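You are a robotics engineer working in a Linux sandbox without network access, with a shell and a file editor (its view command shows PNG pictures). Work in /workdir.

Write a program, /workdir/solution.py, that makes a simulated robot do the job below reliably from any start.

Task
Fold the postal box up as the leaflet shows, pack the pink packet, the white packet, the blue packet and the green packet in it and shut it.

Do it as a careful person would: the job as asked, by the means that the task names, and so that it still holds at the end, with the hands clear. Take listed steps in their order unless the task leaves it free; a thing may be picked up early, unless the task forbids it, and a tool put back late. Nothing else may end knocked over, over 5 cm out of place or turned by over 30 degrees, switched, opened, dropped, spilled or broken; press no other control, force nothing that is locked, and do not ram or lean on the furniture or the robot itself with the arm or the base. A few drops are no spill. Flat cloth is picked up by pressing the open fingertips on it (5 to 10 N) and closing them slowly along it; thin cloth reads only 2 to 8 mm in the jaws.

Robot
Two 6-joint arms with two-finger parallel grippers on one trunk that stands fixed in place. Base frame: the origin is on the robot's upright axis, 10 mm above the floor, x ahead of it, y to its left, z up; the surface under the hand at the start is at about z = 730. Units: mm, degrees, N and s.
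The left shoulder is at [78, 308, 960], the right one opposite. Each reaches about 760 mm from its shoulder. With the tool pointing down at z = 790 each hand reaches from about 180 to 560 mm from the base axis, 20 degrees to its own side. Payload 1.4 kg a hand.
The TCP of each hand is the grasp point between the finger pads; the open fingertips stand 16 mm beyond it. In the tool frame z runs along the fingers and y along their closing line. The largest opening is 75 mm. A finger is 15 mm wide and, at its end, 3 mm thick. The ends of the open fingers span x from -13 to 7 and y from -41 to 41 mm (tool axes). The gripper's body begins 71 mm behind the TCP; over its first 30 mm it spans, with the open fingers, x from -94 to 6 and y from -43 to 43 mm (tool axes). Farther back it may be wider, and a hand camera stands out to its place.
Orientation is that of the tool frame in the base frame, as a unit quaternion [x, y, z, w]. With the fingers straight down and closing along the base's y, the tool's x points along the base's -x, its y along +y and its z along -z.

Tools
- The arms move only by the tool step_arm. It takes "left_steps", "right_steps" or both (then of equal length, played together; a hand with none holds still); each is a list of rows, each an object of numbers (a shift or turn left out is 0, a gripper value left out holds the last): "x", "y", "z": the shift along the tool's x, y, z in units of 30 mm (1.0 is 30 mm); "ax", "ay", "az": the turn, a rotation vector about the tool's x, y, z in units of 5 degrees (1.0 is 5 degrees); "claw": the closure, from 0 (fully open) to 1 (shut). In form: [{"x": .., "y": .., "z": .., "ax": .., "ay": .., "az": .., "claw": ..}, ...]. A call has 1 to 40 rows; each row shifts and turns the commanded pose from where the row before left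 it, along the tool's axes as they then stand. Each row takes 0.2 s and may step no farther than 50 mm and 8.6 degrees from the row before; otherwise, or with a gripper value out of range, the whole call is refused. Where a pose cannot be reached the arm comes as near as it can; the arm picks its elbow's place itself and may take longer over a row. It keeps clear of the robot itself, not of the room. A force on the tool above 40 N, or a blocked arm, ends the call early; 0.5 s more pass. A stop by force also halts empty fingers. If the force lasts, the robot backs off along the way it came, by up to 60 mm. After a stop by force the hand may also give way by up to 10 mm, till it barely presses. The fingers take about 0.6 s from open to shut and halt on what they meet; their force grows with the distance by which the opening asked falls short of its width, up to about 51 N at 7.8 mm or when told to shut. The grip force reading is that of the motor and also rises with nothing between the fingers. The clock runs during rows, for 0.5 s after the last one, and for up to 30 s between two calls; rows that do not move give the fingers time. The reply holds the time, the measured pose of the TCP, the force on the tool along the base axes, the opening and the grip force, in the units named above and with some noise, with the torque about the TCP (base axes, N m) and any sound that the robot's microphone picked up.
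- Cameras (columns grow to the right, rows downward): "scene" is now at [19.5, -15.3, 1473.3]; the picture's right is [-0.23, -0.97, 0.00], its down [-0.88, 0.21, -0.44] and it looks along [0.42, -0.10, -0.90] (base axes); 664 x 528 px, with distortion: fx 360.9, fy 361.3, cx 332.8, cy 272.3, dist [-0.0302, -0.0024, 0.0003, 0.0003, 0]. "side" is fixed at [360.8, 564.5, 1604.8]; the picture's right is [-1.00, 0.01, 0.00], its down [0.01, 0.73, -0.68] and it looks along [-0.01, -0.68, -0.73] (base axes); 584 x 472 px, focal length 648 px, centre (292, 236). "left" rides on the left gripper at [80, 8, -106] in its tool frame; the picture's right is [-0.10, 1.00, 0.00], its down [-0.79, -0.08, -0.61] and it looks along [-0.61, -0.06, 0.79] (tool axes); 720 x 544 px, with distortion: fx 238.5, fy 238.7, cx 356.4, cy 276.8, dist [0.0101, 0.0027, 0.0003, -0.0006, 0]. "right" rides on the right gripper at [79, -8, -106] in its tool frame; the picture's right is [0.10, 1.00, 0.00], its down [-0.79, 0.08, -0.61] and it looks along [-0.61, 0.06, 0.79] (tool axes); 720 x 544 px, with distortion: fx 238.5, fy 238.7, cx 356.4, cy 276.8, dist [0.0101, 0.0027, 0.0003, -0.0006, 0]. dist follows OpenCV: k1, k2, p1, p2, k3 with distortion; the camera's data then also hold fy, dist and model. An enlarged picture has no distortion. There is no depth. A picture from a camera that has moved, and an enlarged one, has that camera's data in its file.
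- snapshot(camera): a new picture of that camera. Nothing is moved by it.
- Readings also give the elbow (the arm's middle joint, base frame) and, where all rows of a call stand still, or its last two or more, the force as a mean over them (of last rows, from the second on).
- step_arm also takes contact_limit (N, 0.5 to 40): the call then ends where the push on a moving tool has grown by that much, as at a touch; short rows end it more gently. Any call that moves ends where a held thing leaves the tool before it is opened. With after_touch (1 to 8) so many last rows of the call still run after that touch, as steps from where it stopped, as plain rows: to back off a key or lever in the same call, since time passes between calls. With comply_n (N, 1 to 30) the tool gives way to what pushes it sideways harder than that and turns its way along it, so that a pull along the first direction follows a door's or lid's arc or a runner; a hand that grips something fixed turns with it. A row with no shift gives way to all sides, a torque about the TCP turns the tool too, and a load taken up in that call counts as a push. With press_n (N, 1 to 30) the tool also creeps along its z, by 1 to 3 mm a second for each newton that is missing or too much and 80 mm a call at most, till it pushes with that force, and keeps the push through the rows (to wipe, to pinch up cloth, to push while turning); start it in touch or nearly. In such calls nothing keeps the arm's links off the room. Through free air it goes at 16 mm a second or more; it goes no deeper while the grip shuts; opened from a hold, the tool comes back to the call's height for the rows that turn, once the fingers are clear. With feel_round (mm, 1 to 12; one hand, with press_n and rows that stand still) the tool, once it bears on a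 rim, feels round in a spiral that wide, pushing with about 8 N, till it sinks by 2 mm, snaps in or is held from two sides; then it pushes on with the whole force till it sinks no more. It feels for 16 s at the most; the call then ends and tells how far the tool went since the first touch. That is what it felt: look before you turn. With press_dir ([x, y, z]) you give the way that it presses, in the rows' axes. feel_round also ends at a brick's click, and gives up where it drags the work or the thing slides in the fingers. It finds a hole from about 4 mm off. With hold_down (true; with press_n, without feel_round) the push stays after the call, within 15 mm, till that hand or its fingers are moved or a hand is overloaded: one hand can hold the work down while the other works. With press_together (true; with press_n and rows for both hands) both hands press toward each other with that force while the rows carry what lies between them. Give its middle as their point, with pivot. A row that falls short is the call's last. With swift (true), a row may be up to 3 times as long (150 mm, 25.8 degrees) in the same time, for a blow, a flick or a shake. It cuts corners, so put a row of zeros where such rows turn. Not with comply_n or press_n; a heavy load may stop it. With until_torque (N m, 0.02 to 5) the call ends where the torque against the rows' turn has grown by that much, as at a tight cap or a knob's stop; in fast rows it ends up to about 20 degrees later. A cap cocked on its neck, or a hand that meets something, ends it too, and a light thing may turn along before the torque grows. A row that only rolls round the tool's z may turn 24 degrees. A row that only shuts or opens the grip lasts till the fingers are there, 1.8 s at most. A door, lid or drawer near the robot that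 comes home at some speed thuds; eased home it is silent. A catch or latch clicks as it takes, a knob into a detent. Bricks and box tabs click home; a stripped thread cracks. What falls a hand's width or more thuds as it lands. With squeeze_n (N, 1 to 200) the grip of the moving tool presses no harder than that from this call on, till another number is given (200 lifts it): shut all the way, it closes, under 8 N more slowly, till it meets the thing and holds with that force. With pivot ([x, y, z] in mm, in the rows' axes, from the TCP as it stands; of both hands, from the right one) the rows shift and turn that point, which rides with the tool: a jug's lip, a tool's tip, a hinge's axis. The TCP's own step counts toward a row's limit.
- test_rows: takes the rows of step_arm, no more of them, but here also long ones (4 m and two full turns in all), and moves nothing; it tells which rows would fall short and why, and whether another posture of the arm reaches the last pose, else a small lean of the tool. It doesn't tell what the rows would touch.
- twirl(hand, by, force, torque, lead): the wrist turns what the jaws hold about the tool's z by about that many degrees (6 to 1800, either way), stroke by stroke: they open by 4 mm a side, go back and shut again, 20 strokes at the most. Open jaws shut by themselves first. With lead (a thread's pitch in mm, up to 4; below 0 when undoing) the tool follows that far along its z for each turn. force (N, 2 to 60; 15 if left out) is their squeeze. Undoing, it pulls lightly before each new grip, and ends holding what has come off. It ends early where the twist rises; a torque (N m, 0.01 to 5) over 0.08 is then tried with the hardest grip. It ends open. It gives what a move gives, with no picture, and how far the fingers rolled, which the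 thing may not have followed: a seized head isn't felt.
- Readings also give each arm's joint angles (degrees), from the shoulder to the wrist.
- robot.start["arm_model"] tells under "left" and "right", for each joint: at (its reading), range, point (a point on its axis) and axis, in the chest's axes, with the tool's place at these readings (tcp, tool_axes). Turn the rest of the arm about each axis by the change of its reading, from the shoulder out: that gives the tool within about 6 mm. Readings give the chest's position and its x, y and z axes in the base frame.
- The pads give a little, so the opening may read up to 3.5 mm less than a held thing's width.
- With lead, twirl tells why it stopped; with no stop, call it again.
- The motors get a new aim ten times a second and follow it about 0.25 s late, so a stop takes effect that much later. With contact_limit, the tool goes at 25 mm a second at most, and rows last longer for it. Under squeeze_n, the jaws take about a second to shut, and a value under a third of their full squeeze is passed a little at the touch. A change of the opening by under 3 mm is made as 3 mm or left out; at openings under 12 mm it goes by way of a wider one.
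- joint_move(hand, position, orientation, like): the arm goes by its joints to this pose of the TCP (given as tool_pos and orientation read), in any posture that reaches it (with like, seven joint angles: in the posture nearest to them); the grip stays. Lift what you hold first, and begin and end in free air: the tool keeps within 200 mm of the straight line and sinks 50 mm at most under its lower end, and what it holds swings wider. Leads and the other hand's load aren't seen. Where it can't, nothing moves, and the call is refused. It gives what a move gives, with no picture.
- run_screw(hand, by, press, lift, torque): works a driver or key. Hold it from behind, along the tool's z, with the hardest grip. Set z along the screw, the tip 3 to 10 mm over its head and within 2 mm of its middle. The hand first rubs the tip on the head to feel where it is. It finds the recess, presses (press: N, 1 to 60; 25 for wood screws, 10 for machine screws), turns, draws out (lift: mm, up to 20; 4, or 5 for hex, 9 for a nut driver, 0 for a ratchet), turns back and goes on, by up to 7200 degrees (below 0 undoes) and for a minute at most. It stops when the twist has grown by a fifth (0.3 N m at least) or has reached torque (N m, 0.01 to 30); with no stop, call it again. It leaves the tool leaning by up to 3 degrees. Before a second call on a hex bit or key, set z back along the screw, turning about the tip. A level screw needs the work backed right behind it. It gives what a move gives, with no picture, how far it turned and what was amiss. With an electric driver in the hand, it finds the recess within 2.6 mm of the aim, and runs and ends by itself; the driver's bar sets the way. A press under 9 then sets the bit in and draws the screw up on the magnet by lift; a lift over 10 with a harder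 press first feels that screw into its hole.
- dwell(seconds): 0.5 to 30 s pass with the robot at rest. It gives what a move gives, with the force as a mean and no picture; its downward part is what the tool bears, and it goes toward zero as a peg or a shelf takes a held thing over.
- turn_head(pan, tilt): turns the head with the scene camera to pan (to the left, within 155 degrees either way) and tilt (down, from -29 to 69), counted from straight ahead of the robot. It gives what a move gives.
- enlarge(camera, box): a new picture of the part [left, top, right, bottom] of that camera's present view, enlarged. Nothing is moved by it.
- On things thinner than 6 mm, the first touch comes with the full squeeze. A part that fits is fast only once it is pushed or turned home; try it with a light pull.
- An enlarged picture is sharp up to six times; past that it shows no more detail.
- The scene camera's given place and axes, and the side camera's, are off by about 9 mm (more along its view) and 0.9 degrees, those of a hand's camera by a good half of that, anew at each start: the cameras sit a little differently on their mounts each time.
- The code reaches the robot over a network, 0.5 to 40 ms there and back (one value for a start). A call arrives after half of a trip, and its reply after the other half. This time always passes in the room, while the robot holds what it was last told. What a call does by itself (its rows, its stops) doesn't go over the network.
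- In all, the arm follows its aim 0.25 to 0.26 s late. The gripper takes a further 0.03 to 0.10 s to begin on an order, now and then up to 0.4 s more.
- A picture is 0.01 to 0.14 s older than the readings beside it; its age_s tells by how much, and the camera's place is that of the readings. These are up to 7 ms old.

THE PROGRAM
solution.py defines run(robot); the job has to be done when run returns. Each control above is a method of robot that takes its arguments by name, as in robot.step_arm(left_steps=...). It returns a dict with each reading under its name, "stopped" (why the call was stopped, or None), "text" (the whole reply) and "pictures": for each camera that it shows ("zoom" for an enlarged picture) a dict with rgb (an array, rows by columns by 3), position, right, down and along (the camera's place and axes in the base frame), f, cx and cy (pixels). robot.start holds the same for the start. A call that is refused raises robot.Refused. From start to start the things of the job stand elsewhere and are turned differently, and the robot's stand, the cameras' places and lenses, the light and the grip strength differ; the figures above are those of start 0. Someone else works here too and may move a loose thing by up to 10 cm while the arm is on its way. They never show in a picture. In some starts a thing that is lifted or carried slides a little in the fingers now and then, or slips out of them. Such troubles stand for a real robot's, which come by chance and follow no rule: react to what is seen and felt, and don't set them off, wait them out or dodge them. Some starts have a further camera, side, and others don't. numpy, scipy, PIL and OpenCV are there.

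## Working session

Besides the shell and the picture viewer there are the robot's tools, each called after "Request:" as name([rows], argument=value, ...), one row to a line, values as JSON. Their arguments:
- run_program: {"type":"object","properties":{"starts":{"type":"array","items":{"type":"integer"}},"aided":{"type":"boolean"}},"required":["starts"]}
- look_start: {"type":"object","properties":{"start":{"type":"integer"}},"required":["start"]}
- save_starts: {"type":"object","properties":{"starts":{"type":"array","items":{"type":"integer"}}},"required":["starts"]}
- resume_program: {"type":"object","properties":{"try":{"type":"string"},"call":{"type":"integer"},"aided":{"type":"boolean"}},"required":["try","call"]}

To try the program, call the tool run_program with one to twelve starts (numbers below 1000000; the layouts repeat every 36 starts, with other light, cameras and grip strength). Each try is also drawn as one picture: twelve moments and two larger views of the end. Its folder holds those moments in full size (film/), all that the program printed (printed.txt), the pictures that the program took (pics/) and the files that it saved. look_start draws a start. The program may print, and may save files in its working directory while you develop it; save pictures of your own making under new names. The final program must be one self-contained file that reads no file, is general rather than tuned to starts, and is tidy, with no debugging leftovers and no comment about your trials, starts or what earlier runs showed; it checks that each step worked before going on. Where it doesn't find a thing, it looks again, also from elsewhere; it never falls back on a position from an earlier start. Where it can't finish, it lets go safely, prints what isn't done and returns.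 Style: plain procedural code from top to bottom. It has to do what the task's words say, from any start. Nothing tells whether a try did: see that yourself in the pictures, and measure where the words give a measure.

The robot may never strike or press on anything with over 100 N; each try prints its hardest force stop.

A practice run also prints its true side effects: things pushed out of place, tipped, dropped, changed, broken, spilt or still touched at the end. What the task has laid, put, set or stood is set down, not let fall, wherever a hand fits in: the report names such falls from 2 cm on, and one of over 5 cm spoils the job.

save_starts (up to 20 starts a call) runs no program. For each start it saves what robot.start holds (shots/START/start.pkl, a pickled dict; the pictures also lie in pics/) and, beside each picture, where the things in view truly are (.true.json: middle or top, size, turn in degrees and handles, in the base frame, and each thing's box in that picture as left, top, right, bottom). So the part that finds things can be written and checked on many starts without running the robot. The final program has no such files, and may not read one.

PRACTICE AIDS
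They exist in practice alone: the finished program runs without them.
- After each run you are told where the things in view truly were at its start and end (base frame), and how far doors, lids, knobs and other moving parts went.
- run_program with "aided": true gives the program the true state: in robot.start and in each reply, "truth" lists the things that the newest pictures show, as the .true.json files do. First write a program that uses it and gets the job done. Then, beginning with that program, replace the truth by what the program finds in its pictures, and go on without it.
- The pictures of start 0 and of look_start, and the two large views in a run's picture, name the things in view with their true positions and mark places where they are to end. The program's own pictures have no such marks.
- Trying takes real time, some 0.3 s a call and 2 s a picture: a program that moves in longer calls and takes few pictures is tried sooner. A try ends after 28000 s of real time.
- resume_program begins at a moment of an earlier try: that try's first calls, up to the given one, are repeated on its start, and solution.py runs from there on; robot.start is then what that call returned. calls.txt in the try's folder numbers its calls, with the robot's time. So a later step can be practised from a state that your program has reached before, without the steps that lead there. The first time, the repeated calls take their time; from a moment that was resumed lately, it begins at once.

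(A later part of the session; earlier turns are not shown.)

```bash
cd /workdir && cat src/c_camera.py src/d_move.py src/f_start.py
```

```text
# ---------------------------------------------------------------- pictures

def stated_pose(picture):
    """The camera's pose in the base frame, as the robot states it."""
    m = shift(picture["position"])
    axes = np.array([picture["right"], picture["down"], picture["along"]]).T
    m[:3, :3] = Rotation.from_matrix(axes).as_matrix()
    return m


def to_pixels(picture, points):
    """Pixels of points that are given in the camera's frame."""
    z = np.maximum(points[..., 2], 1)
    x, y = points[..., 0] / z, points[..., 1] / z
    if picture.get("dist") is not None:
        k1, k2, p1, p2, k3 = picture["dist"]
        r = np.minimum(x * x + y * y, 4)
        g = 1 + k1 * r + k2 * r * r + k3 * r ** 3
        x, y = (x * g + 2 * p1 * x * y + p2 * (r + 2 * x * x), y * g + p1 * (r + 2 * y * y) + 2 * p2 * x * y)
    return np.stack([picture["cx"] + picture["f"] * x, picture["cy"] + picture.get("fy", picture["f"]) * y], -1) - 0.5


def sample(image, pixels):
    """Image values at pixel positions of any shape; zero outside the image."""
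    xy = np.clip(pixels, -1e4, 1e4).astype(np.float32)
    grid = xy.reshape(-1, xy.shape[-2], 2)
    values = cv2.remap(image, grid[..., 0], grid[..., 1], cv2.INTER_LINEAR)
    return values.reshape(xy.shape[:-1] + image.shape[2:])


# Log ratios of red to green and of green to blue, counted from the table's; tolerance; least log brightness.
HUES = {"table": (0, 0, 0.15, -1.3), "card": (0.44, 0.17, 0.18, -1.5), "white": (0.24, -0.15, 0.13, -0.1),
        "pink": (0.72, -0.3, 0.28, -1.5), "blue": (-0.2, -0.7, 0.45, -1.5), "green": (-0.6, 0.38, 0.48, -1.5)}


def colour_maps(picture):
    """A mask for each of the hues, and how much redder than the table each pixel is."""
    rgb = cv2.GaussianBlur(picture["rgb"].astype(np.float32), (0, 0), 0.8) + 2
    logs = np.log(np.dstack([rgb[..., :2] / rgb[..., 1:], rgb[..., 1]]))
    green = (logs[..., 1] - logs[..., 0] > 0.25) & (logs[..., 0] < -0.1) & (logs[..., 2] > 3)
    table = np.median(logs[green], 0) if green.mean() > 0.02 else np.float32([-0.25, 0.14, 4.4])
    red, yellow, light = np.moveaxis(logs - table, -1, 0)
    maps = {name: np.float32((np.hypot(red - a, yellow - b) < spread) & (light > least))
            for name, (a, b, spread, least) in HUES.items()}
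    return {**maps, "redness": rgb[..., 0] - np.exp(table[0]) * rgb[..., 1], "light": light}


def free_edges(poses):
    """Numbers of the edge frames that a camera at the origin sees against what lies beyond the box."""
    frames = poses[EDGE_PANEL] @ EDGES
    across = unit(np.cross(frames[:, :3, 0], frames[:, :3, 3]))
    across *= np.sign((across * frames[:, :3, 1]).sum(1))[:, None]
    return np.flatnonzero(np.all([np.isinf(panel_hits(poses, frames[:, :3, 3] + d * across)).all(0) for d in (2.5, 5, 8)], 0))


def trace_rim(picture, maps, poses, edges, reach):
    """Where card meets table near those edges. Gives their panels, their points in the flat blank, the pixels
    found and the outward normals there."""
    frames = poses[EDGE_PANEL[edges]] @ EDGES[edges]
    along, outward, normal, middle = np.moveaxis(frames[:, :3], -1, 0)
    half = -CARD / 2 * np.sign((middle * normal).sum(1))[:, None]
    points = middle + half * normal
    at = to_pixels(picture, points)
    out = unit((to_pixels(picture, points + along) - at)[:, ::-1] * [1, -1])
    out *= np.sign(((to_pixels(picture, points + outward) - at) * out).sum(1))[:, None]
    thick = np.maximum(((to_pixels(picture, middle - half * normal) - at) * out).sum(1), 0)
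    steps = np.arange(-reach, reach + 0.1, 0.5)
    n = out[:, None]
    line = at[:, None] + steps[:, None] * n
    drop = sample(maps["redness"], line - 0.75 * n) - sample(maps["redness"], line + 0.75 * n)
    fits = (sample(maps["card"], line - 2.5 * n) > 0.9) & (sample(maps["table"], line + (3 + thick[:, None, None]) * n) > 0.9)
    score = drop * fits * (1 - 0.5 * np.abs(steps) / reach)
    i = np.arange(len(at))
    j = np.clip(score.argmax(1), 1, len(steps) - 2)
    for _ in range(2):
        j = np.clip(j + (drop[i, j + 1] > drop[i, j]) - (drop[i, j - 1] > drop[i, j]).astype(int), 1, len(steps) - 2)
    peak = (drop[i, j + 1] - drop[i, j - 1]) / (2 * drop[i, j] - drop[i, j + 1] - drop[i, j - 1] + 1e-6)
    found = at + (steps[j] + 0.25 * np.clip(peak, -1, 1))[:, None] * out
    good = (score[i, j] > 1.5) & (points[:, 2] > 20)
    return EDGE_PANEL[edges][good], (EDGES[edges, :, 3] + half * (0, 0, 1, 0))[good], found[good], out[good]


def rim_errors(picture, poses, traced):
    panels, points, found, out = traced
    return ((to_pixels(picture, (poses[panels] @ points[..., None])[:, :3, 0]) - found) * out).sum(1)


def fit_view(picture, view, reaches=(40, 30, 20, 12, 8, 5, 4)):
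    """Refine view (box to camera) by the panels that still lie flat; also gives the rim that agrees with it."""
    maps, poses = colour_maps(picture), pose_stack(EYE, S["folds"])
    edges = free_edges(view @ poses)
    edges = edges[poses[EDGE_PANEL[edges], 2, 2] > 0.9995]
    for reach in reaches:
        traced = trace_rim(picture, maps, view @ poses, edges, reach)
        fit = least_squares(lambda x: np.r_[rim_errors(picture, motion(x) @ view @ poses, traced), x * reach / 40],
                            np.zeros(6), loss="cauchy", f_scale=reach / 8, max_nfev=15)
        view = motion(fit.x) @ view
    agree = np.abs(rim_errors(picture, view @ poses, traced)) < 0.7
    return view, tuple(part[agree] for part in traced)


def hand_camera(hand, q, cal=None):
    """True pose of a hand's camera in the table frame."""
    cal = S["cal"][hand] if cal is None else cal
    return true_frames(hand, q, cal)[-1] @ S["mount"][hand] @ motion(cal[18:24])


def fit_arm(hand, sights):
    """Calibrate an arm from (joint readings, picture, traced rim, panel poses) of several views."""
    qs = np.array([sight[0] for sight in sights])

    def errors(x):
        cameras = inv(hand_camera(hand, qs + np.c_[x[24:] * 0.12, np.zeros((len(qs), 5))],
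                                  CAL_MEAN + CAL_SPREAD * x[:24]))
        return np.concatenate([rim_errors(picture, camera @ poses, traced) / 0.6
                               for camera, (_, picture, traced, poses) in zip(cameras, sights)] + [x])

    fit = least_squares(errors, np.r_[(S["cal"][hand] - CAL_MEAN) / CAL_SPREAD, np.zeros(len(qs))], method="lm")
    S["cal"][hand] = CAL_MEAN + CAL_SPREAD * fit.x[:24]
    return 0.6 * np.sqrt(np.mean(fit.fun[:-len(fit.x)] ** 2))


# ---------------------------------------------------------------- finding things with the scene camera

def search(picture, layers, points, weights, guesses, spread):
    """The flat pose, near one of the guesses (x, y, yaw), at which the points best agree with the layers of a
    picture, each point having a weight for each layer. Also gives the agreement."""
    rng = np.random.default_rng(0)
    layers = np.atleast_3d(cv2.GaussianBlur(np.dstack(layers), (0, 0), 1))
    for shrink in 0.65 ** np.arange(8):
        scores = np.concatenate([
            sample(layers, to_pixels(picture, carry(inv(S["scene"]) @ flat_pose(*some.T), points))).reshape(len(some), -1)
            @ np.ravel(weights) for some in np.array_split(guesses, len(guesses) // 500 + 1)])
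        best = guesses[np.argsort(-scores)[:12]]
        guesses = np.vstack([best, *best + rng.normal(size=(25, len(best), 3)) * spread * shrink])
    return flat_pose(*best[0]), scores.max()


def search_box(picture, maps, guesses):
    points = grid(np.arange(-420, 250, 18), np.arange(-216, 217, 18), [CARD])
    view = inv(S["scene"]) @ S["box"]
    inside = np.isfinite(panel_hits(pose_stack(view, S["folds"]), carry(view, points))).any(0)
    near = ndimage.binary_dilation(inside.reshape(-1, 25), iterations=2).ravel()
    return search(picture, [maps["card"] - maps["table"]], points[near], (2 * inside[near] - 1) / near.sum(), guesses, (15, 15, 5))


def search_packet(picture, maps, name):
    """A packet is a block of its colour with a white label on top, and table or card around it."""
    half = np.array(PACKETS[name]) / 2
    points = grid(np.arange(-55, 56, 5), np.arange(-45, 46, 5), [half[2]])
    beyond = (np.abs(points[:, :2]) - half[:2]).max(1)
    label = (np.abs(points[:, :2]) < (17, 12)).all(1)
    body, ring = (beyond < 0) & ~label, (beyond > 3) & (beyond < 18)
    points[label, 2] *= 2
    weights = np.c_[body / body.sum() - ring / ring.sum(), 0.5 * label / label.sum(), ring / ring.sum() - body / body.sum()]
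    spots = grid(np.arange(190, 900, 10), np.arange(-700, 700, 10), [half[2]])
    ground = maps["table"] + maps["card"]
    pixels = to_pixels(picture, carry(inv(S["scene"]), spots))
    blob = sample(cv2.blur(maps[name] - ground, (15, 15)) + cv2.blur(ground - maps[name], (45, 45)), pixels)
    guesses = np.vstack([grid([x], [y], np.arange(0, 180, 20)) for x, y, _ in spots[np.argsort(-blob)[:80]]])
    return search(picture, [maps[name], maps["white"], ground], points, weights / 2.5, guesses, (4, 4, 9))


def search_leaflet(picture, maps):
    """The leaflet is a board of 420 by 305 mm that leans back from its lower edge and faces the robot."""
    points = grid(np.arange(-262.5, 263, 21), np.r_[-40, -25, -8, 8, 25, 40:300:35], [0])
    board = (np.abs(points[:, 0]) < 210) & (points[:, 1] > 0)
    points[points[:, 1] > 0] = carry(turn(0, 60), points[points[:, 1] > 0])
    guesses = grid(np.arange(150, 900, 35), np.arange(-750, 750, 35), np.arange(-150, -29, 12))
    guesses[:, 2] += np.degrees(np.arctan2(guesses[:, 1], guesses[:, 0]))
    weights = np.c_[1 - 2 * board, 0.3 * board, 2 * board] / np.where(board, board.sum(), (~board).sum())[:, None]
    drawings = np.minimum(cv2.blur(maps["card"], (25, 25)), cv2.blur(maps["white"], (25, 25)))
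    return search(picture, [maps["table"], maps["white"] + maps["card"], drawings], points, weights,
                  guesses[norm(guesses[:, :2], axis=1) < 900], (15, 15, 5))
# ---------------------------------------------------------------- moving

def read_tcp(reply, hand):
    m = shift(reply[hand + "_tool_pos"])
    m[:3, :3] = Rotation.from_quat(reply[hand + "_orientation"]).as_matrix()
    return m


def take_readings(reply):
    """Note joint angles (sharpened by the finer position reading) and openings."""
    S["reply"] = reply
    S["clicks"] = S.get("clicks", 0) + reply["text"].count("click")
    for hand in SIDE:
        q = np.delete(reply[hand + "_joint angles"], 2)
        places = (foot(hand) @ arm_frames(hand, q + np.vstack([np.zeros(6), 0.01 * np.eye(6)]))[-1])[:, :3, 3]
        slope = (places[1:] - places[0]).T / 0.01
        miss = reply[hand + "_tool_pos"] - places[0]
        S["q"][hand] = q + slope.T @ np.linalg.solve(slope @ slope.T + 2 * np.eye(3), miss)
        S["width"][hand] = reply[hand + "_width"]


def step_row(a, b):
    x = unmotion(inv(a) @ b) / [30, 30, 30, 5, 5, 5]
    return dict(zip(("x", "y", "z", "ax", "ay", "az"), map(float, x)))


def play(hand, path, jaws=None, carrying=False, **options):
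    """Send a hand along a list of joint aims, one row each. False if it was stopped on the way."""
    poses = [S["aim"][hand]]
    for tcp in foot(hand) @ arm_frames(hand, path)[-1]:
        poses += between(poses[-1], tcp, 45, 8)
    grips = [{}] * len(poses)
    if jaws is not None:
        widths = np.interp(np.linspace(0, 1, len(poses)), np.linspace(0, 1, np.size(jaws)), np.ravel(jaws))
        grips = [{"claw": float(np.clip(1 - width / 75, 0, 1))} for width in widths]
    todo = list(zip(poses, grips))[1:]
    resumed = 0
    while todo:
        todo[:1] = [(pose, todo[0][1]) for pose in between(S["aim"][hand], todo[0][0], 46, 8.2)]
        part = todo[:40]
        starts = [S["aim"][hand]] + [pose for pose, _ in part]
        rows = [{**step_row(start, pose), **grip} for start, (pose, grip) in zip(starts, part)]
        reply = S["robot"].step_arm(**{hand + "_steps": rows}, **options)
        take_readings(reply)
        if not reply["stopped"] and "out of reach" not in reply["text"]:
            S["aim"][hand], todo = part[-1][0], todo[40:]
            continue
        log("STOPPED", reply["stopped"])
        S["aim"] = {arm: read_tcp(reply, arm) for arm in SIDE}
        S["unsure"] = set(SIDE)
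        # Card that stops touching both fingers also ends a call; that is no reason to give up.
        left_at = re.search(r"row (\d+).*left the tool", reply["stopped"] or "")
        resumed += 1
        if carrying or not left_at or resumed > 4:
            return False
        todo = todo[min(int(left_at.group(1)), len(part)) - 1:]
    return True


def aimed_joints(hand):
    return arm_joints(hand, inv(foot(hand)) @ S["aim"][hand])


def aimed_tip(hand):
    return tip_pose(hand, aimed_joints(hand))


# The joints are springs with friction: N m per degree, and degrees that each trails its aim.
STIFFNESS = np.array([1.4, 1.4, 1.4, 0.175, 0.175, 0.175])
TRAIL = np.array([0.25, 0.8, 0.7, 0.45, 0.5, 0.45])
MOST_LEAD = np.array([4, 4, 4, 12, 12, 4])


def force_lead(hand, q, force, spot=(0, 0, 0)):
    """How far the aims must lead joint angles q for the hand to push with force at that spot of it."""
    tips = tip_pose(hand, q[:, None] + np.vstack([np.zeros(6), 0.01 * np.eye(6)]))
    places = tips[..., :3, 3] + (tips[..., :3, :3] * np.reshape(spot, (-1, 1, 1, 3))).sum(-1)
    levers = (places[:, 1:] - places[:, :1]) / np.radians(0.01) / 1000
    return (levers * np.reshape(force, (-1, 1, 3))).sum(-1) / STIFFNESS


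def follow(hand, path, force=(0, 0, 0), spot=(0, 0, 0), lead=0.0, **options):
    """Take the joints along path, making up for friction, with the fingertips pushing with force."""
    path = np.asarray(path)
    change = np.diff(np.vstack([S["want"][hand], path]), axis=0)
    change[0] = path[0] - S["q"][hand]
    aims = path + TRAIL * np.tanh(change / 0.08) + force_lead(hand, path, force, spot) + lead
    if len(aims) == 1:
        aims = np.nan_to_num(np.linspace(aimed_joints(hand) - aims[0], 0, 4)[1:]) + aims
    S["want"][hand] = path[-1]
    done = play(hand, np.clip(aims, JOINT_LOW + 0.5, JOINT_HIGH - 0.5), **options)
    if not done:
        S["want"][hand] = S["q"][hand]
    return done


def slide(hand, tips, step=10.0, force=(0, 0, 0), **options):
    """Take the fingertips in straight lines through the given poses, step mm a row."""
    poses = [tip_pose(hand, S["want"][hand])]
    for tip in np.reshape(tips, (-1, 4, 4)):
        poses += between(poses[-1], tip, step, min(6.0, step))
    path = tip_joints(hand, poses[1:])
    path = path[np.isfinite(path).all(1)]
    return len(path) > 0 and follow(hand, path, force, **options)


def set_jaws(hand, width, squeeze_n=200):
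    row = {"claw": float(np.clip(1 - width / 75, 0, 1))}
    take_readings(S["robot"].step_arm(**{hand + "_steps": [row, {}]}, squeeze_n=squeeze_n))
# ---------------------------------------------------------------- getting to know the place

def wake(robot):
    """Take the first readings and swing both arms up and out of the scene camera's view."""
    start = robot.start
    S.clear()
    S.update(robot=robot, q={}, width={}, unsure=set(), packets={}, obstacles=[], folds=dict.fromkeys(CREASES, 0.0),
             table_z=735.0, cal=dict.fromkeys(SIDE, CAL_MEAN), aim={hand: read_tcp(start, hand) for hand in SIDE})
    S["mount"] = {hand: inv(S["aim"][hand]) @ stated_pose(start["pictures"][hand]) for hand in SIDE}
    take_readings(start)
    S["want"] = dict(S["q"])
    for hand in SIDE:
        raised = np.r_[S["q"][hand][0], PARKED[1:]]
        follow(hand, np.vstack([joint_line(S["q"][hand], raised, 4)[1:], joint_line(raised, PARKED, 4)[1:]]))
    robot.turn_head(pan=0, tilt=62)


def scene_picture():
    S["scene_picture"] = S["robot"].snapshot(camera="scene")["pictures"]["scene"]
    return S["scene_picture"]


def box_picture():
    """An enlarged picture of the part of the scene camera's view that holds the box."""
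    height, width = S["scene_picture"]["rgb"].shape[:2]
    frames = pose_stack(inv(S["scene"]) @ S["box"], S["folds"])[EDGE_PANEL] @ EDGES
    pixels = to_pixels(S["scene_picture"], frames[:, :3, 3])
    half = np.array([width, height]) / 2 * min(((np.ptp(pixels, axis=0) + 36) / (width, height)).max(), 0.95)
    middle = np.clip((pixels.min(0) + pixels.max(0)) / 2, half + 1, (width - 2, height - 2) - half)
    return S["robot"].enlarge(camera="scene", box=np.r_[middle - half, middle + half].astype(int).tolist())["pictures"]["zoom"]


def find_blank():
    """Find the flat blank. It also tells how high over the table the scene camera is, and how it is tilted."""
    for pan in (0, -20, 20):
        S["robot"].turn_head(pan=pan, tilt=62)
        picture = scene_picture()
        stated = stated_pose(picture)
        S["scene"], S["box"] = shift(0, 0, -S["table_z"]) @ stated, EYE
        S["box"], agreement = search_box(picture, colour_maps(picture),
                                         grid(np.arange(200, 700, 40), np.arange(-480, 481, 40), np.arange(0, 360, 15)))
        log("blank", agreement * 100)
        if agreement > 0.35:
            view, _ = fit_view(box_picture(), inv(S["scene"]) @ S["box"], (24, 16, 10, 6, 4, 3))
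            scene = turn(2, flat_numbers(stated @ view)[2]) @ inv(view)
            S["table_z"] = stated[2, 3] - scene[2, 3]
            scene[:2, 3] = stated[:2, 3]
            S["scene"], S["box"] = scene, scene @ view
            return
    raise GiveUp("the flat box is not in sight")


def map_table(picture, maps):
    """Find the leaflet, the table's edge, and whatever else is in the way on the table."""
    leaflet, _ = search_leaflet(picture, maps)
    S["obstacles"] = [(leaflet @ turn(0, 60) @ shift(0, 152, -60), (210, 152, 60))]
    cells, view = MAP.reshape(-1, 3), inv(S["scene"])
    green = ndimage.binary_opening(sample(maps["table"], to_pixels(picture, carry(view, MAP))) > 0.5)
    # The line of sight to each cell, as a string of balls.
    sights = np.insert(cells + (S["scene"][:3, 3] - cells) * np.r_[0, 0.02, 0.1:0.8:0.05][:, None, None], 3, 18, -1)
    work = np.any([block_gaps(sights[:2], *block).min(0) < 0 for block in work_blocks().values()], 0).reshape(green.shape)
    hidden = np.any([ball_gaps(sights[2:], robot_balls(hand, S["q"][hand], 75)[:BODY + 8]).min(0) < 15 for hand in SIDE]
                    + [block_gaps(sights, *trunk_blocks()[0]).min(0) < 0], 0).reshape(green.shape)
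    parts, _ = ndimage.label(green | work)
    free = parts == np.bincount(parts[work]).argmax()
    table = cv2.fillConvexPoly(np.zeros(free.shape, np.uint8), cv2.convexHull(cv2.findNonZero(np.uint8(free))), 1) > 0
    S["table"] = 10 * (ndimage.distance_transform_edt(table) - ndimage.distance_transform_edt(~table))
    things = (S["table"] > 25) & ~(green | work | hidden)
    things |= (block_gaps(sights[0], leaflet @ shift(0, 97, 0), (192, 79, 1)) < 0).reshape(free.shape)
    S["clear"] = 10 * ndimage.distance_transform_edt(~things)


def view_poses(hand):
    """Joint angles from which a hand's camera sees the blank: as unlike each other as can be."""
    rng = np.random.default_rng(0)
    middle = S["box"][:3, 3]
    toward = np.degrees(np.arctan2(*(middle - foot(hand)[:3, 3])[1::-1]))
    lean, roll, spin, x, y, far = rng.uniform((-45, -40, -100, -130, -150, 180), (25, 40, 100, 130, 150, 290), (1200, 6)).T
    lies = turn(2, toward) @ turn(1, lean) @ turn(0, roll) @ turn(2, spin) @ turn(1, 180)
    tips = shift(middle + np.c_[x, y, 0 * x]) @ lies @ shift(np.outer(far, (0.3, 0, -0.95)) - (80, 0, -122))
    qs = tip_joints(hand, tips[(lies[:, 2] @ (0.3, 0, -0.95, 0) > 0.6) & (tips[:, 2, 3] > 55)])
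    qs = qs[(joint_room(qs) > 5) & (qs[:, 2] > 40)]
    qs = qs[spare_room(robot_balls(hand, qs, 0), work_blocks()) > 40]
    chosen = [PARKED]
    for _ in range(min(11, len(qs))):
        chosen.append(qs[cdist(qs, chosen, "seuclidean", V=qs.var(0) + 1).min(1).argmax()])
    return sorted(chosen[1:], key=lambda q: q[5])


def calibrate(hand):
    """Learn where an arm's fingertips truly are from how its camera sees the blank's rim."""
    sights = []
    set_jaws(hand, 0)
    for q in view_poses(hand):
        if find_way(hand, q) is None:
            continue
        travel(hand, q)
        take_readings(S["robot"].dwell(seconds=0.5))
        picture = S["robot"].snapshot(camera=hand)["pictures"][hand]
        view, traced = fit_view(picture, inv(hand_camera(hand, S["q"][hand])) @ S["box"])
        before = S["cal"][hand]
        sights.append((S["q"][hand], picture, traced, pose_stack(S["box"], S["folds"])))
        if len(traced[0]) < 70 or (rms := fit_arm(hand, sights)) > 0.6:
            S["cal"][hand] = before
            sights.pop()
    park(hand)
    log("cal", hand, len(sights), locals().get("rms", 0) * 100)
    return len(sights) >= 6


# ---------------------------------------------------------------- keeping track of the work

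def fit_box(picture, maps, reaches):
    """Refine the box's place, and a little its folds, by its outline against the table.
    Gives the share of that outline which agrees."""
    names, known = list(CREASES), np.array(list(S["folds"].values()))
    view = inv(S["scene"]) @ S["box"]

    def poses(x):
        return pose_stack(view @ flat_pose(*x[:3]), dict(zip(names, known + x[3:])))

    x, edges = np.zeros(3 + len(names)), free_edges(pose_stack(view, S["folds"]))
    trust = np.r_[0.02, 0.02, 0.05, np.where(known > 3, 0.25, 3)]
    for reach in reaches:
        traced = trace_rim(picture, maps, poses(x), edges, reach)
        x = least_squares(lambda x: np.r_[np.arcsinh(rim_errors(picture, poses(x), traced) * 8 / reach), x * trust],
                          x, loss="soft_l1", max_nfev=6).x
    S["box"] = S["box"] @ flat_pose(*x[:3])
    return np.sum(np.abs(rim_errors(picture, poses(x), traced)) < 1.5) / len(edges)


def look(*moved):
    """Park the arms, and measure where the box stands and how far the named creases are folded."""
    park(*SIDE)
    picture = box_picture()
    true_look(picture, moved)
    maps = colour_maps(picture)
    S["box"], agreement = search_box(picture, maps, flat_numbers(S["box"]) + grid((-20, 0, 20), (-20, 0, 20), (-6, 0, 6)))
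    share = fit_box(picture, maps, (14, 8, 5, 4))
    after_look(agreement, share)


def look_at_packets():
    park(*SIDE)
    picture = scene_picture()
    maps = colour_maps(picture)
    for name in PACKETS:
        pose, agreement = search_packet(picture, maps, name)
        if agreement > 0.58:
            S["packets"][name] = pose
        else:
            log("packet unseen", name, agreement * 100)
```

```bash
cd /workdir && cat src/h_fold.py
```

```text
# ---------------------------------------------------------------- folding

def pointing(heading, lean=0.0):
    """Fingers down, camera toward heading, leaning by lean within the fingers' own plane (positive:
    the camera rises). The lower corner of the fingertips lies at the origin."""
    return turn(2, heading) @ turn(1, -lean) @ turn(0, 180) @ shift(np.interp(lean, (-4, 4), (-6, 4)), 0, 0)


def floor_holds(places, press=16.0, folds=None):
    """Ways to hold the box down with the shut fingertips on flat card."""
    holds = []
    for hand, (x, y), heading, lean, roll in product(SIDE, places, range(0, 360, 30), (-40, -20, 0, 20), (-35, -18, 0, 18, 35)):
        tip = shift(x, y, CARD) @ turn(2, heading) @ turn(0, roll) @ pointing(0, lean)
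        holds.append(make_move(hand, [shift(0, 0, 65) @ tip, shift(0, 0, 8) @ tip, tip, tip], 0,
                               ("table", "floor", "back", "lid"), np.hypot(lean + 10, roll) * press / 60,
                               [(0, 0, 0)] * 3 + [(0, 0, -press)], folds=folds))
    return holds


def stop_holds(end, folds):
    """Ways to set the shut fingertips against the front (end = 1) or back (-1) wall, from outside."""
    holds = []
    for hand, y, lie in product(SIDE, (0, -25, 25), LIES):
        if end * lie[0, 2] < -0.4:
            edges = carry(lie, FINGER_EDGES)
            off = -(end * edges[edges[:, 2] < 14, 0]).min()
            tip = shift(end * (93.1 + off), y, 36) @ lie
            holds.append(make_move(hand, [shift(45 * end, 0, 45) @ tip, shift(12 * end, 0, 0) @ tip, tip, tip], 0, LID,
                                   off + abs(y) / 4, [(0, 0, 0)] * 3 + [(-0.4 * end, 0, 0)], folds=folds, lead=0.0))
    return holds


def take_hold(hold):
    begin_move(hold)
    return go_through(hold, 1, 1, 12) and go_through(hold, 2, 2, 2.5) and go_through(hold, 3, 3)


def leave_hold(hold):
    slide(hold["hand"], tip_pose(hold["hand"]))
    slide(hold["hand"], S["box"] @ hold["tips"][0], 10)


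def wall_grips(names, places=(0, -45, 45), leans=(-35, -20, -5, 10), out=22):
    """(name, fingertip pose, cost) for each way to take one of those standing panels from above."""
    return [(name, crease_frame(name) @ shift(along, out, 3.4 * (name == "front")) @ turn(0, -90)
             @ pointing(heading, lean), abs(lean + 5) / 4 + abs(along) / 15)
            for name, along, heading, lean in product(names, places, (0, 180), leans)]


def tow_moves(names, way):
    """Take a standing panel and lead the box through the poses of way (counted from where it is)."""
    boxes = np.array([EYE, EYE, *way, way[-1]])
    lifts = shift(np.outer([55, *[0] * (len(boxes) - 2), 55], (0, 0, 1)))
    return [make_move(hand, lifts @ boxes @ grip, 36, FRONT + (name,), cost, boxes=boxes)
            for hand, (name, grip, cost) in product(SIDE, wall_grips(names))]


def tow(move):
    hand, last = move["hand"], len(move["tips"]) - 1
    park(OTHER[hand])
    begin_move(move)
    if go_through(move, 1, 1, 8):
        set_jaws(hand, 0, squeeze_n=25)
        go_through(move, 2, last - 1, 5, jaws=0)
    set_jaws(hand, 36, squeeze_n=200)
    slide(hand, shift(0, 0, 55) @ tip_pose(hand))
    S["box"] = S["box"] @ move["boxes"][-1]


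def panel_length(name):
    """How far a panel stands out from its crease, without tabs."""
    return carry(inv(CREASES[name]), np.insert(PANELS[name][3], 2, 0, 1))[:, 1].max() - 2.9 * (name == "inner")


def span_moves(name, inside, rows, press):
    """Moves in which one fingertip bears on the flat card, inside mm from a crease, and the other finger works
    the panel from outside. A row: roll of the hand about that fingertip, opening, and the panel's angle."""
    rolls, widths, angles = np.array([rows[0]] * 3 + rows + [rows[-1]], float).T
    crease = crease_frame(name, {name: 0})
    aside = max(inside + panel_length(name) * np.cos(np.radians(angles[0])) - 63, 0)
    lifts = shift([(0, aside, 60), (0, aside, 10), *[(0, 0, 0)] * len(rows), (0, aside, 5), (0, aside, 55)])
    spans = lifts @ turn(0, rolls) @ shift(np.outer(widths / 2, (0, 1, 0)))
    forces = [(0, 0, 0)] * 3 + [(0, 0, -press)] * (len(rows) - 1) + [(0, 0, 0)] * 2
    moves = []
    for hand, along, heading, lean in product(SIDE, (0, -25, 25), (0, 180), (-30, -18, -8, -1, 16, 30)):
        bearing, lie = crease @ shift(along, -inside, CARD / 2), pointing(heading, lean)
        moves.append(make_move(hand, bearing @ spans @ lie, widths, ("table", PANELS[name][0], name, "front"),
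                               abs(lean) / 4 + abs(along) / 15, forces, finger=0.8 * np.cos(np.radians(heading)),
                               folds={name: angles}, bearing=bearing, lie=lie, rolls=rolls))
    return moves


def lift_moves(name, dip=-2.0, roll=44):
    """Close the jaws on the edge of a panel that lies low, the outer finger dipping to it, and roll the hand inward."""
    start, length = S["folds"][name], panel_length(name)
    across = length * np.cos(np.radians(start))
    inside = 61 - across if start > 10 else 4 if name == "inner" else 12
    span = inside + across
    rows = [(dip, 75, start), (dip, span, start), (roll / 2, span - 5, start + 0.8 * roll), (roll, across, start + 12 + roll),
            (0, span + 8, start + 20)]
    return span_moves(name, inside, rows, 25 if start < 15 else 20)


def nip_moves(name, end):
    """Nip a standing panel down toward the card that it hangs on."""
    start, length = S["folds"][name], panel_length(name)
    inside, out = min(length + 9, 72 - length * np.cos(np.radians(start))), 0.62 * length
    angles = np.linspace(start, min(end, np.interp(inside - length, (-12, 0, 6), (120, 150, 180))), 10)
    edge, tip = ((r - 1.5j) * np.exp(1j * np.radians(angles)) + inside - 1.5j for r in (length, out))
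    rolls = np.radians(np.clip(np.degrees(np.angle(tip)), -2, np.clip(0.8 * (angles - 55), -2, 36)))
    widths = np.maximum((tip * np.exp(-1j * rolls)).real, (edge * np.exp(-1j * rolls)).real)
    rows = list(zip(np.degrees(rolls), widths, angles))
    rest = max(start, 0.6 * (angles[-1] - 13))
    return span_moves(name, inside, [(rows[0][0], 75, start)] + rows + [(25, 40, rest + 30), (15, 72, rest)], 17)


def land(move):
    """Set the fingertips down on their place and press. Where they come down amiss, do it again."""
    hand, goal = move["hand"], S["box"] @ move["tips"][2]
    begin_move(move)
    move["offset"] = np.zeros(3)
    for _ in range(4):
        slide(hand, shift(move["offset"]) @ S["box"] @ move["tips"][1], 12)
        slide(hand, shift(move["offset"] + [(0, 0, 7), (0, 0, -4)]) @ goal, 2.5)
        miss = (tip_pose(hand) - goal)[:3, 3] * (1, 1, 0)
        log("land", S["box"][:3, :3].T @ (tip_pose(hand) - goal)[:3, 3])
        if norm(miss) < 4:
            break
        move["offset"] -= 0.7 * miss
    forces = np.outer((0.1, 0.25, 0.45, 0.7, 1), S["box"][:3, :3] @ move["forces"][3])
    return follow(hand, [tip_joints(hand, shift(move["offset"]) @ goal)] * 5, forces,
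                  (0, move.get("finger", 0) * move["widths"][3] / 2, 0))


def span_to(move, roll, width, inward=0.0, share=1.0, rows=3, **options):
    """Roll the hand about its bearing fingertip, and shift it to suit that opening."""
    hand, bearing = move["hand"], shift(move["offset"]) @ S["box"] @ move["bearing"]
    goal = tip_joints(hand, bearing @ turn(0, roll) @ shift(0, width / 2, 0) @ move["lie"])
    load = np.r_[bearing[:3, :3] @ (0, -inward, move["forces"][3][2]), 0, share * np.sign(move["finger"]) * width / 2, 0]
    loads, move["load"] = np.linspace(move.get("load", load), load, rows + 1)[1:], load
    ok = np.isfinite(goal).all() and follow(hand, np.linspace(S["want"][hand], goal, rows + 1)[1:], loads[:, :3], loads[:, 3:], **options)
    spantrace(move, roll, width)
    return ok


def leave_span(move):
    """Let the panel spring back while the fingertip still bears on the card, then rise."""
    hand = move["hand"]
    span_to(move, move["rolls"][-1], move["widths"][-1], rows=8, jaws=(S["width"][hand], move["widths"][-1]), squeeze_n=200)
    follow(hand, np.linspace(aimed_joints(hand), S["q"][hand], 4)[1:])
    slide(hand, S["box"] @ move["tips"][-2:], 8)


def lift(move):
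    """The jaws are not told to shut, or the inner finger would slide on across the crease."""
    hand, press, dip, across = move["hand"], -move["forces"][3][2], move["rolls"][0], move["widths"][6]
    log("lift", hand, move["score"])
    park(*SIDE)
    if land(move):
        span_to(move, dip, move["widths"][4], 1, 0.75, 5, jaws=(75, move["widths"][4] - 5), squeeze_n=press)
        span_to(move, dip, S["width"][hand], 0.22 * press, 0.9, 5, jaws=across)
        for roll in (1, 6, *np.linspace(15, move["rolls"].max(), 4)):
            inward, share = 0.22 * press - roll / 20, min(1 + roll / 60, 1.2)
            if S["width"][hand] < across - 7 or not span_to(move, roll, S["width"][hand], inward, share, 5, jaws=across - min(roll / 2.5, 9)):
                break
    leave_span(move)


def nip(move):
    hand = move["hand"]
    log("nip", hand, move["score"])
    park(*SIDE)
    if land(move):
        for roll, width in zip(move["rolls"][4:-3], move["widths"][4:-3]):
            if not span_to(move, roll, width, 3, np.interp(width, (25, 40), (0, 0.8)), jaws=(S["width"][hand], width - 1), squeeze_n=20):
                break
    leave_span(move)


def list_finger_edges():
    """Points along the four long edges of the shut fingers."""
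    depth = np.r_[0:30:1.5, 30:71:4]
    half = np.interp(depth, (0, 28, 70), (2, 6, 24))
    back = np.interp(depth, (0, 48, 60, 68), (-5, -48, -65, -92))
    return np.vstack([np.c_[x + 0 * depth, y, -depth] for x in (7, back) for y in (half, -half)])


FINGER_EDGES = list_finger_edges()
LIES = np.array([turn(2, toward) @ turn(1, tilt) @ turn(2, spin - toward) @ turn(0, 180)
                 for tilt, every in ((0, 360), (18, 60), (35, 30), (50, 30), (65, 30))
                 for toward in range(0, 360, every) for spin in range(0, 360, 30)])


def crease_moment(name, degrees):
    """Rough moment (N mm) with which a crease resists being bent on to that angle."""
    length = np.ptp(carry(inv(CREASES[name]), np.c_[PANELS[name][3], np.zeros(len(PANELS[name][3]))])[:, 0])
    rest = S["folds"][name]
    return 1.14 * length * np.clip((degrees - rest) / (19 + 0.52 * rest), 0, 1)


def push_moves(name, folds, pushes, spots, shares=(0,), touch=()):
    """Push on a panel's outer face with the shut fingertips while the folds go through the given angles.
    A spot is counted along and out from the crease; the hand turns by a share of what the panel turns."""
    frames = crease_frame(name, folds)
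    count = len(frames)
    corners = carry(inv(CREASES[name]), np.c_[PANELS[name][3], np.zeros(len(PANELS[name][3]))])
    low, high = corners.min(0), corners.max(0)
    forces = np.vstack([np.zeros((2, 3)), np.reshape(pushes, (-1, 1)) * frames[:, :3, 2], np.zeros((2, 3))])
    padded = {key: np.r_[angles[0], angles[0], angles, angles[-1], angles[-1]] for key, angles in folds.items()}
    moves = []
    for share, (along, out) in product(shares, spots):
        spins = [motion(np.r_[0, 0, 0, share * unmotion(frame @ inv(frames[count // 2]))[3:]]) for frame in frames]
        lies = np.array(spins) @ LIES[:, None]
        lies = lies[lies[:, :, 2, 2].max(1) < 0]
        x, y, z = np.moveaxis(np.swapaxes(frames[:, :3, :3], 1, 2) @ lies[..., :3, :3] @ FINGER_EDGES.T, -2, 0)
        out = np.reshape(out, (-1, 1))
        over = (x + along > low[0]) & (x + along < high[0]) & (y + out > low[1]) & (y + out < high[1])
        off = np.where(over, z, 0).max(-1)
        tips = shift((frames @ (along, 0, -CARD / 2, 1))[:, :3] + out * frames[:, :3, 1] - off[..., None] * frames[:, :3, 2]) @ lies
        backward = unit(-frames[0, :3, 2] * (1, 1, frames[0, 2, 2] < 0) - 0.5 * tips[:, 0, :3, 2] * (1, 1, 0))
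        before = shift((12 + 14 * max(frames[0, 2, 2], 0)) * backward) @ tips[:, 0]
        after = shift(-15 * frames[-1, :3, 2]) @ tips[:, -1] @ shift(0, 0, -10)
        tips = np.concatenate([np.stack([shift(0, 0, 25) @ before @ shift(0, 0, -25), before], 1), tips,
                               np.stack([after, shift(0, 0, 30) @ after @ shift(0, 0, -25)], 1)], 1)
        sunk = np.maximum(1.5 - (tips[..., 2, :3] @ FINGER_EDGES.T).min(-1) - tips[..., 2, 3], 0)
        tips[..., 2, 3] += sunk
        across = norm(np.cross(tips[..., :3, 2], forces), axis=-1).max(1)
        costs = 1.5 * off.max(1) + 2 * across + 3 * sunk.max(1) + abs(along - spots[0][0]) / 15
        moves += [make_move(hand, tip, 0, ("table", name, *touch), cost, forces, folds=padded)
                  for tip, cost, worst in zip(tips, costs, off.max(1)) if worst < 18 for hand in SIDE]
    return moves


def bear_through(move, first, last, jaws=None, floating=(), until=bool):
    """Play poses one at a time, adding to the aims what the joints were held back by."""
    hand, hold = move["hand"], move.get("hold")
    lead, braced, misses = np.zeros(6), np.zeros(3), [0]
    jaws = np.broadcast_to(move["widths"] if jaws is None else jaws, len(move["tips"]))
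    aims = S["aim"]
    for i in list(range(first, last + 1)) + [last]:
        brace = -0.6 * move["forces"][i] * (1, 1, 0)
        if hold:
            place = S["want"][hold["hand"]]
            yielded = "lead" in hold and norm((tip_pose(hold["hand"]) - tip_pose(hold["hand"], place))[:3, 3]) > 2.5
            if yielded:
                hold["lead"] = np.clip(hold["lead"] + 0.8 * (place - S["q"][hold["hand"]]), -MOST_LEAD, MOST_LEAD)
            if yielded or aims is not S["aim"] or norm(brace - braced) > 0.6 + 0.05 * norm(hold["forces"][-1]):
                braced, aims = brace, S["aim"]
                follow(hold["hand"], [place], S["box"][:3, :3] @ (hold["forces"][-1] + brace), lead=hold.get("lead", 0.0))
        path = tip_joints(hand, S["box"] @ move["tips"][i:i + 1])
        if not follow(hand, path, S["box"][:3, :3] @ move["forces"][i], lead=lead, jaws=jaws[i]):
            return False
        if i in floating:
            rise = tip_pose(hand)[2, 3] - move["tips"][i][2, 3]
            path = tip_joints(hand, shift(0, 0, rise) @ S["box"] @ move["tips"][i:i + 1])
        lead = np.clip(lead + 0.8 * (path[0] - S["q"][hand]), -MOST_LEAD, MOST_LEAD)
        trace(move, i)
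        misses.append(norm((tip_pose(hand) - tip_pose(hand, path[0]))[:3, 3]))
        if min(misses[-2:]) > 13 or until():
            return until()
    return True


def push(move):
    log("push", move["hand"], move["score"])
    take_hold(move["hold"])
    begin_move(move)
    last = len(move["tips"]) - 3
    done = go_through(move, 1, 1, 10) and bear_through(move, 2, last)
    go_through(move, last + 1, last + 2, 6)
    leave_hold(move["hold"])
    return done


FRONT = ("table", "front", "top", "inner", "left front ear", "right front ear")


def on_inner_wall(front, top, inner, out):
    return carry(crease_frame("inner", {"front": front, "top": top, "inner": inner}), (0, out, -CARD / 2))[[0, 2]]


def front_moves(rows):
    """Moves across the front wall. A row: x and z of the inner fingertip, outward tilt of the hand, opening,
    push along x and z, and the three folds."""
    x, z, tilt, width, fx, fz, front, top, inner = np.array(rows, float).T
    spans = shift(np.c_[x, 0 * x, z]) @ turn(1, tilt) @ shift(np.outer(width, (0.5, 0, 0)))
    return [make_move(hand, shift(0, along, 0) @ spans @ pointing(heading, lean), width, FRONT,
                      abs(lean) / 3 + abs(along) / 5, np.c_[fx, 0 * x, fz], folds={"front": front, "top": top, "inner": inner})
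            for hand, along, heading, lean in product(SIDE, (0, -22, 22), (90, -90), (-25, -12, 0, 12, 25))]


def raise_moves():
    """Get under the inner wall's edge and push: the front wall comes up against the ears, and then its top bends over."""
    front, top, inner = (S["folds"][name] for name in ("front", "top", "inner"))
    folds = {"front": np.r_[np.linspace(front, 92, 9), 92, 92, 92, 90, 86, 82],
             "top": np.maximum(top, np.r_[0, [5] * 8, 14, 28, 44, 60, 76, 90]), "inner": inner + np.r_[0, 5, [9] * 7, [14] * 6]}
    outs = np.interp(sum(folds.values()), (15, 45, 90), (44, 36, 28))
    return push_moves("inner", folds, np.r_[0, 2, [3.2] * 7, 7, 9, 9, 8, 7, 7], [(0, outs), (-20, outs), (20, outs)], (0, 0.2), FRONT)


def roll_moves():
    """Stand the front wall up, and with the inner finger roll the inner wall over the ears and down behind them."""
    now = np.array([S["folds"][name] for name in ("front", "top", "inner")])
    rows, tilt = [], 0
    if now[1] + now[2] < 76:
        for folds, fx, fz in zip(now + np.outer((0, 0.3, 0.55, 0.8, 1), (88, 76, now[2] + 6) - now), (0, -2, -3, -3, -2), (0, 0, -1, -3, -4)):
            rows.append((*on_inner_wall(*folds, 27) + (np.interp(sum(folds), (70, 100, 160), (12, 3, 1)), 0), 0, 42, fx, fz, *folds))
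    else:
        # An inner wall that hangs far over cannot draw the front wall up; then the outer finger pushes that.
        for front, tilt, width in zip([*np.linspace(now[0], 88, 4), 88], (10, 20, 30, 32, 32), (75, 75, 75, 75, 48)):
            tip = 93.1 + 48 * np.cos(np.radians(front)) + 0.42j * front - width * np.exp(-1j * np.radians(tilt))
            rows.append((tip.real, tip.imag, tilt, width, (now[0] - front) / 8, 0, front, *now[1:]))
    for inner, out, gap, lean, down in ((14, 27, 5, 0.7 * tilt, 7), (32, 28, 2, 0.5 * tilt, 9), (50, 30, 0, 0.3 * tilt, 9), (67, 32, 0, 0, 7),
                                        (80, 34, 0, 0, 5), (90, 35, 0, 0, 5), (90, 35, 0, 0, 12), (90, 35, 0, -5, 19), (90, 35, 0, -11, 19)):
        x, z = on_inner_wall(90, 90, inner, out)
        rows.append((x, z, lean, (93.1 + gap * (tilt == 0) - x) / np.cos(np.radians(lean)), -1 - 4 * (lean > 0), -down, 90, 90, inner))
    before = [(rows[0][0] + 10, rows[0][1] + up, *rows[0][2:]) for up in (55, 0)]
    return front_moves(before + rows + [(72, z, 0, 32, 0, 0, 90, 90, 90) for z in (20, 110)])


def roll_front(move):
    hand, last = move["hand"], len(move["tips"]) - 3
    log("roll", hand, move["score"])
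    take_hold(move["hold"])
    begin_move(move)
    S["clicks"] = 0
    if go_through(move, 1, 1, 10):
        jaws = np.where(move["widths"] < 11, 0, move["widths"])
        bear_through(move, 2, last, jaws, floating=range(last - 4, last + 1), until=lambda: S["clicks"] > 1)
    slide(hand, tip_pose(hand))
    set_jaws(hand, max(S["width"][hand], 32))
    slide(hand, S["box"] @ move["tips"][-1], 8)
    leave_hold(move["hold"])


def hoist_moves(end):
    """Grip the standing flap and swing the lid with the back wall off the table, keeping both taut."""
    back, lid, flap = (S["folds"][name] for name in ("back", "lid", "flap"))
    backs = np.r_[back, np.linspace(back, end, 6), [0.35 * end] * 2]
    lids = np.maximum(lid, (0, 0, 5, 8, 10, 10, 10, 0, 0))
    moves = []
    for share in (0.6, 0.4, 0.25):
        flaps = np.r_[(flap - (1 - share) * (backs - back + lids - lid))[:-2], [flap + 4] * 2]
        folds = {"back": backs, "lid": lids, "flap": flaps}
        carried = crease_frame("flap", folds) @ inv(crease_frame("flap"))
        pulls = turn(1, backs + lids)[:, :3, :3] @ (-3.5, 0, 1.8) * np.c_[[0, 0, 0.6, 1, 1, 1, 1, 0, 0]]
        for hand, (_, grip, cost) in product(SIDE, wall_grips(["flap"], (0, -30, 30), (-20, -5, 10, 25), 20)):
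            tips = carried @ grip
            tips[[0, -1]] = tips[[0, -1]] @ shift(0, 0, -45)
            moves.append(make_move(hand, tips, 36, ("flap",), cost + 40 * (0.6 - share), pulls, folds=folds, name=share))
    return moves


def hoist(move):
    hand = move["hand"]
    park(*SIDE)
    take_hold(move["hold"])
    begin_move(move)
    if go_through(move, 1, 1, 6):
        set_jaws(hand, 0, squeeze_n=20)
        bear_through(move, 2, 6, jaws=0)
        go_through(move, 7, 7, 8, jaws=0)
    set_jaws(hand, 36)
    go_through(move, 8, 8, 8)
    leave_hold(move["hold"])


LID = ("table", "lid", "flap", "back", "front", "top", "inner")


def back_moves():
    """Push the lid from behind until the back wall stands upright."""
    back, lid = S["folds"]["back"], S["folds"]["lid"]
    folds = {"back": np.r_[np.linspace(back, 90, 8), 90], "lid": np.r_[lid, [8] * 7, 15]}
    return push_moves("lid", folds, np.r_[0, [1.5] * 8], [(0, 155), (-40, 155), (40, 155)], (0, 0.3), ("flap",))


def swing_moves():
    """Push the lid up from behind and on until it hangs over the box."""
    back, lid = S["folds"]["back"], S["folds"]["lid"]
    folds = {"back": np.r_[np.linspace(back, 90, 7), [90] * 7], "lid": np.r_[lid, [max(lid, 12)] * 6, np.linspace(20, 62, 7)]}
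    outs = np.interp(folds["back"] + folds["lid"], (75, 125), (155, 90))
    return push_moves("lid", folds, np.r_[0, 240 / outs[1:]], [(0, outs), (-25, outs), (25, outs)], (0, 0.2), ("flap",))


def tuck_moves():
    """One fingertip of the open hand holds the lid down while the other bends the flap in behind the front wall.
    A step: the lid's angle, that other fingertip's place along and under the lid, and the push on the lid."""
    steps = [(50, 205, 24, 0), (61, 205, 24, 0), (68, 205, 24, 1.6), (68, 188, 24, 1.6), (68, 180, 24, 1.6), (68, 173, 24, 1.6),
             (69, 167, 24, 1.6), (73, 167, 24, 2), (77, 167, 23, 2), (80.5, 168, 21, 2), (82, 178, 17, 3), (84, 190, 6, 4),
             (86, 200, -3, 4), (88.5, 210, -6, 4), (89, 210, -6, 4), (89, 210, -6, 0), (60, 210, -6, 0)]
    lid, along, under, down = np.array(steps).T
    flap = np.maximum(np.degrees(np.arctan2(under, along - 174.4)), S["folds"]["flap"])
    frames = crease_frame("lid", {"back": 90, "lid": lid})
    slope = np.arcsin((under + CARD / 2) / 74)
    middles = (frames @ np.c_[0 * lid, along - 37 * np.cos(slope), under - 37 * np.sin(slope), 1 + 0 * lid][..., None])[:, :3, 0]
    spans = shift(middles) @ turn(1, np.degrees(slope) - 90 + np.r_[68, 68, lid[2:-1], 90])
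    forces = frames[:, :3, 2] * down[:, None] - frames[:, :3, 1] * (crease_moment("flap", flap) / 27 * (lid < 81))[:, None]
    return [make_move(hand, shift(0, side, 0) @ spans @ pointing(heading, lean), 75, LID, abs(lean) / 3 + abs(side) / 5, forces,
                      folds={"back": 90 + 0 * lid, "lid": np.r_[62, 62, lid[2:-1], 90], "flap": flap})
            for hand, side, heading, lean in product(SIDE, (0, -25, 25), (90, -90), (-25, -12, 0, 12, 25))]


def of_hand(hand, moves):
    return [move for move in moves if move["hand"] == hand]


def plan_shutting(swings, tucks):
    """The swing for one hand, and with it the tuck for the other, each with the spare hand as a backstop."""
    folds, plans = dict(S["folds"]), []
    for hand in SIDE:
        S["folds"].update(back=90, lid=62)
        tuck = choose(of_hand(OTHER[hand], tucks[0]), tucks[1])
        S["folds"].update(folds)
        swing = tuck and choose(of_hand(hand, swings[0]), swings[1])
        if swing:
            plans.append({**swing, "tuck": tuck, "score": min(swing["score"], tuck["score"])})
    return max(plans, key=lambda plan: plan["score"], default=None)


def shut(swing):
    tuck, stop = swing["tuck"], swing["tuck"]["hold"]
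    log("shut", swing["hand"], swing["score"])
    take_hold(swing["hold"])
    begin_move(swing)
    swung = go_through(swing, 1, 1, 10) and bear_through(swing, 2, 15)
    leave_hold(swing["hold"])
    if swung:
        S["folds"].update(back=90, lid=62)
        begin_move(tuck)
        bear_through({**tuck, "hold": None}, 1, 2)
    go_through(swing, 16, 17, 8)
    if swung:
        take_hold(stop)
        if bear_through(tuck, 3, 9):
            stop["lead"] *= 0.3
            bear_through(tuck, 10, 14)
        go_through(tuck, 15, 16, 5)
        S["folds"].update(lid=90, flap=88)
        leave_hold(stop)
```

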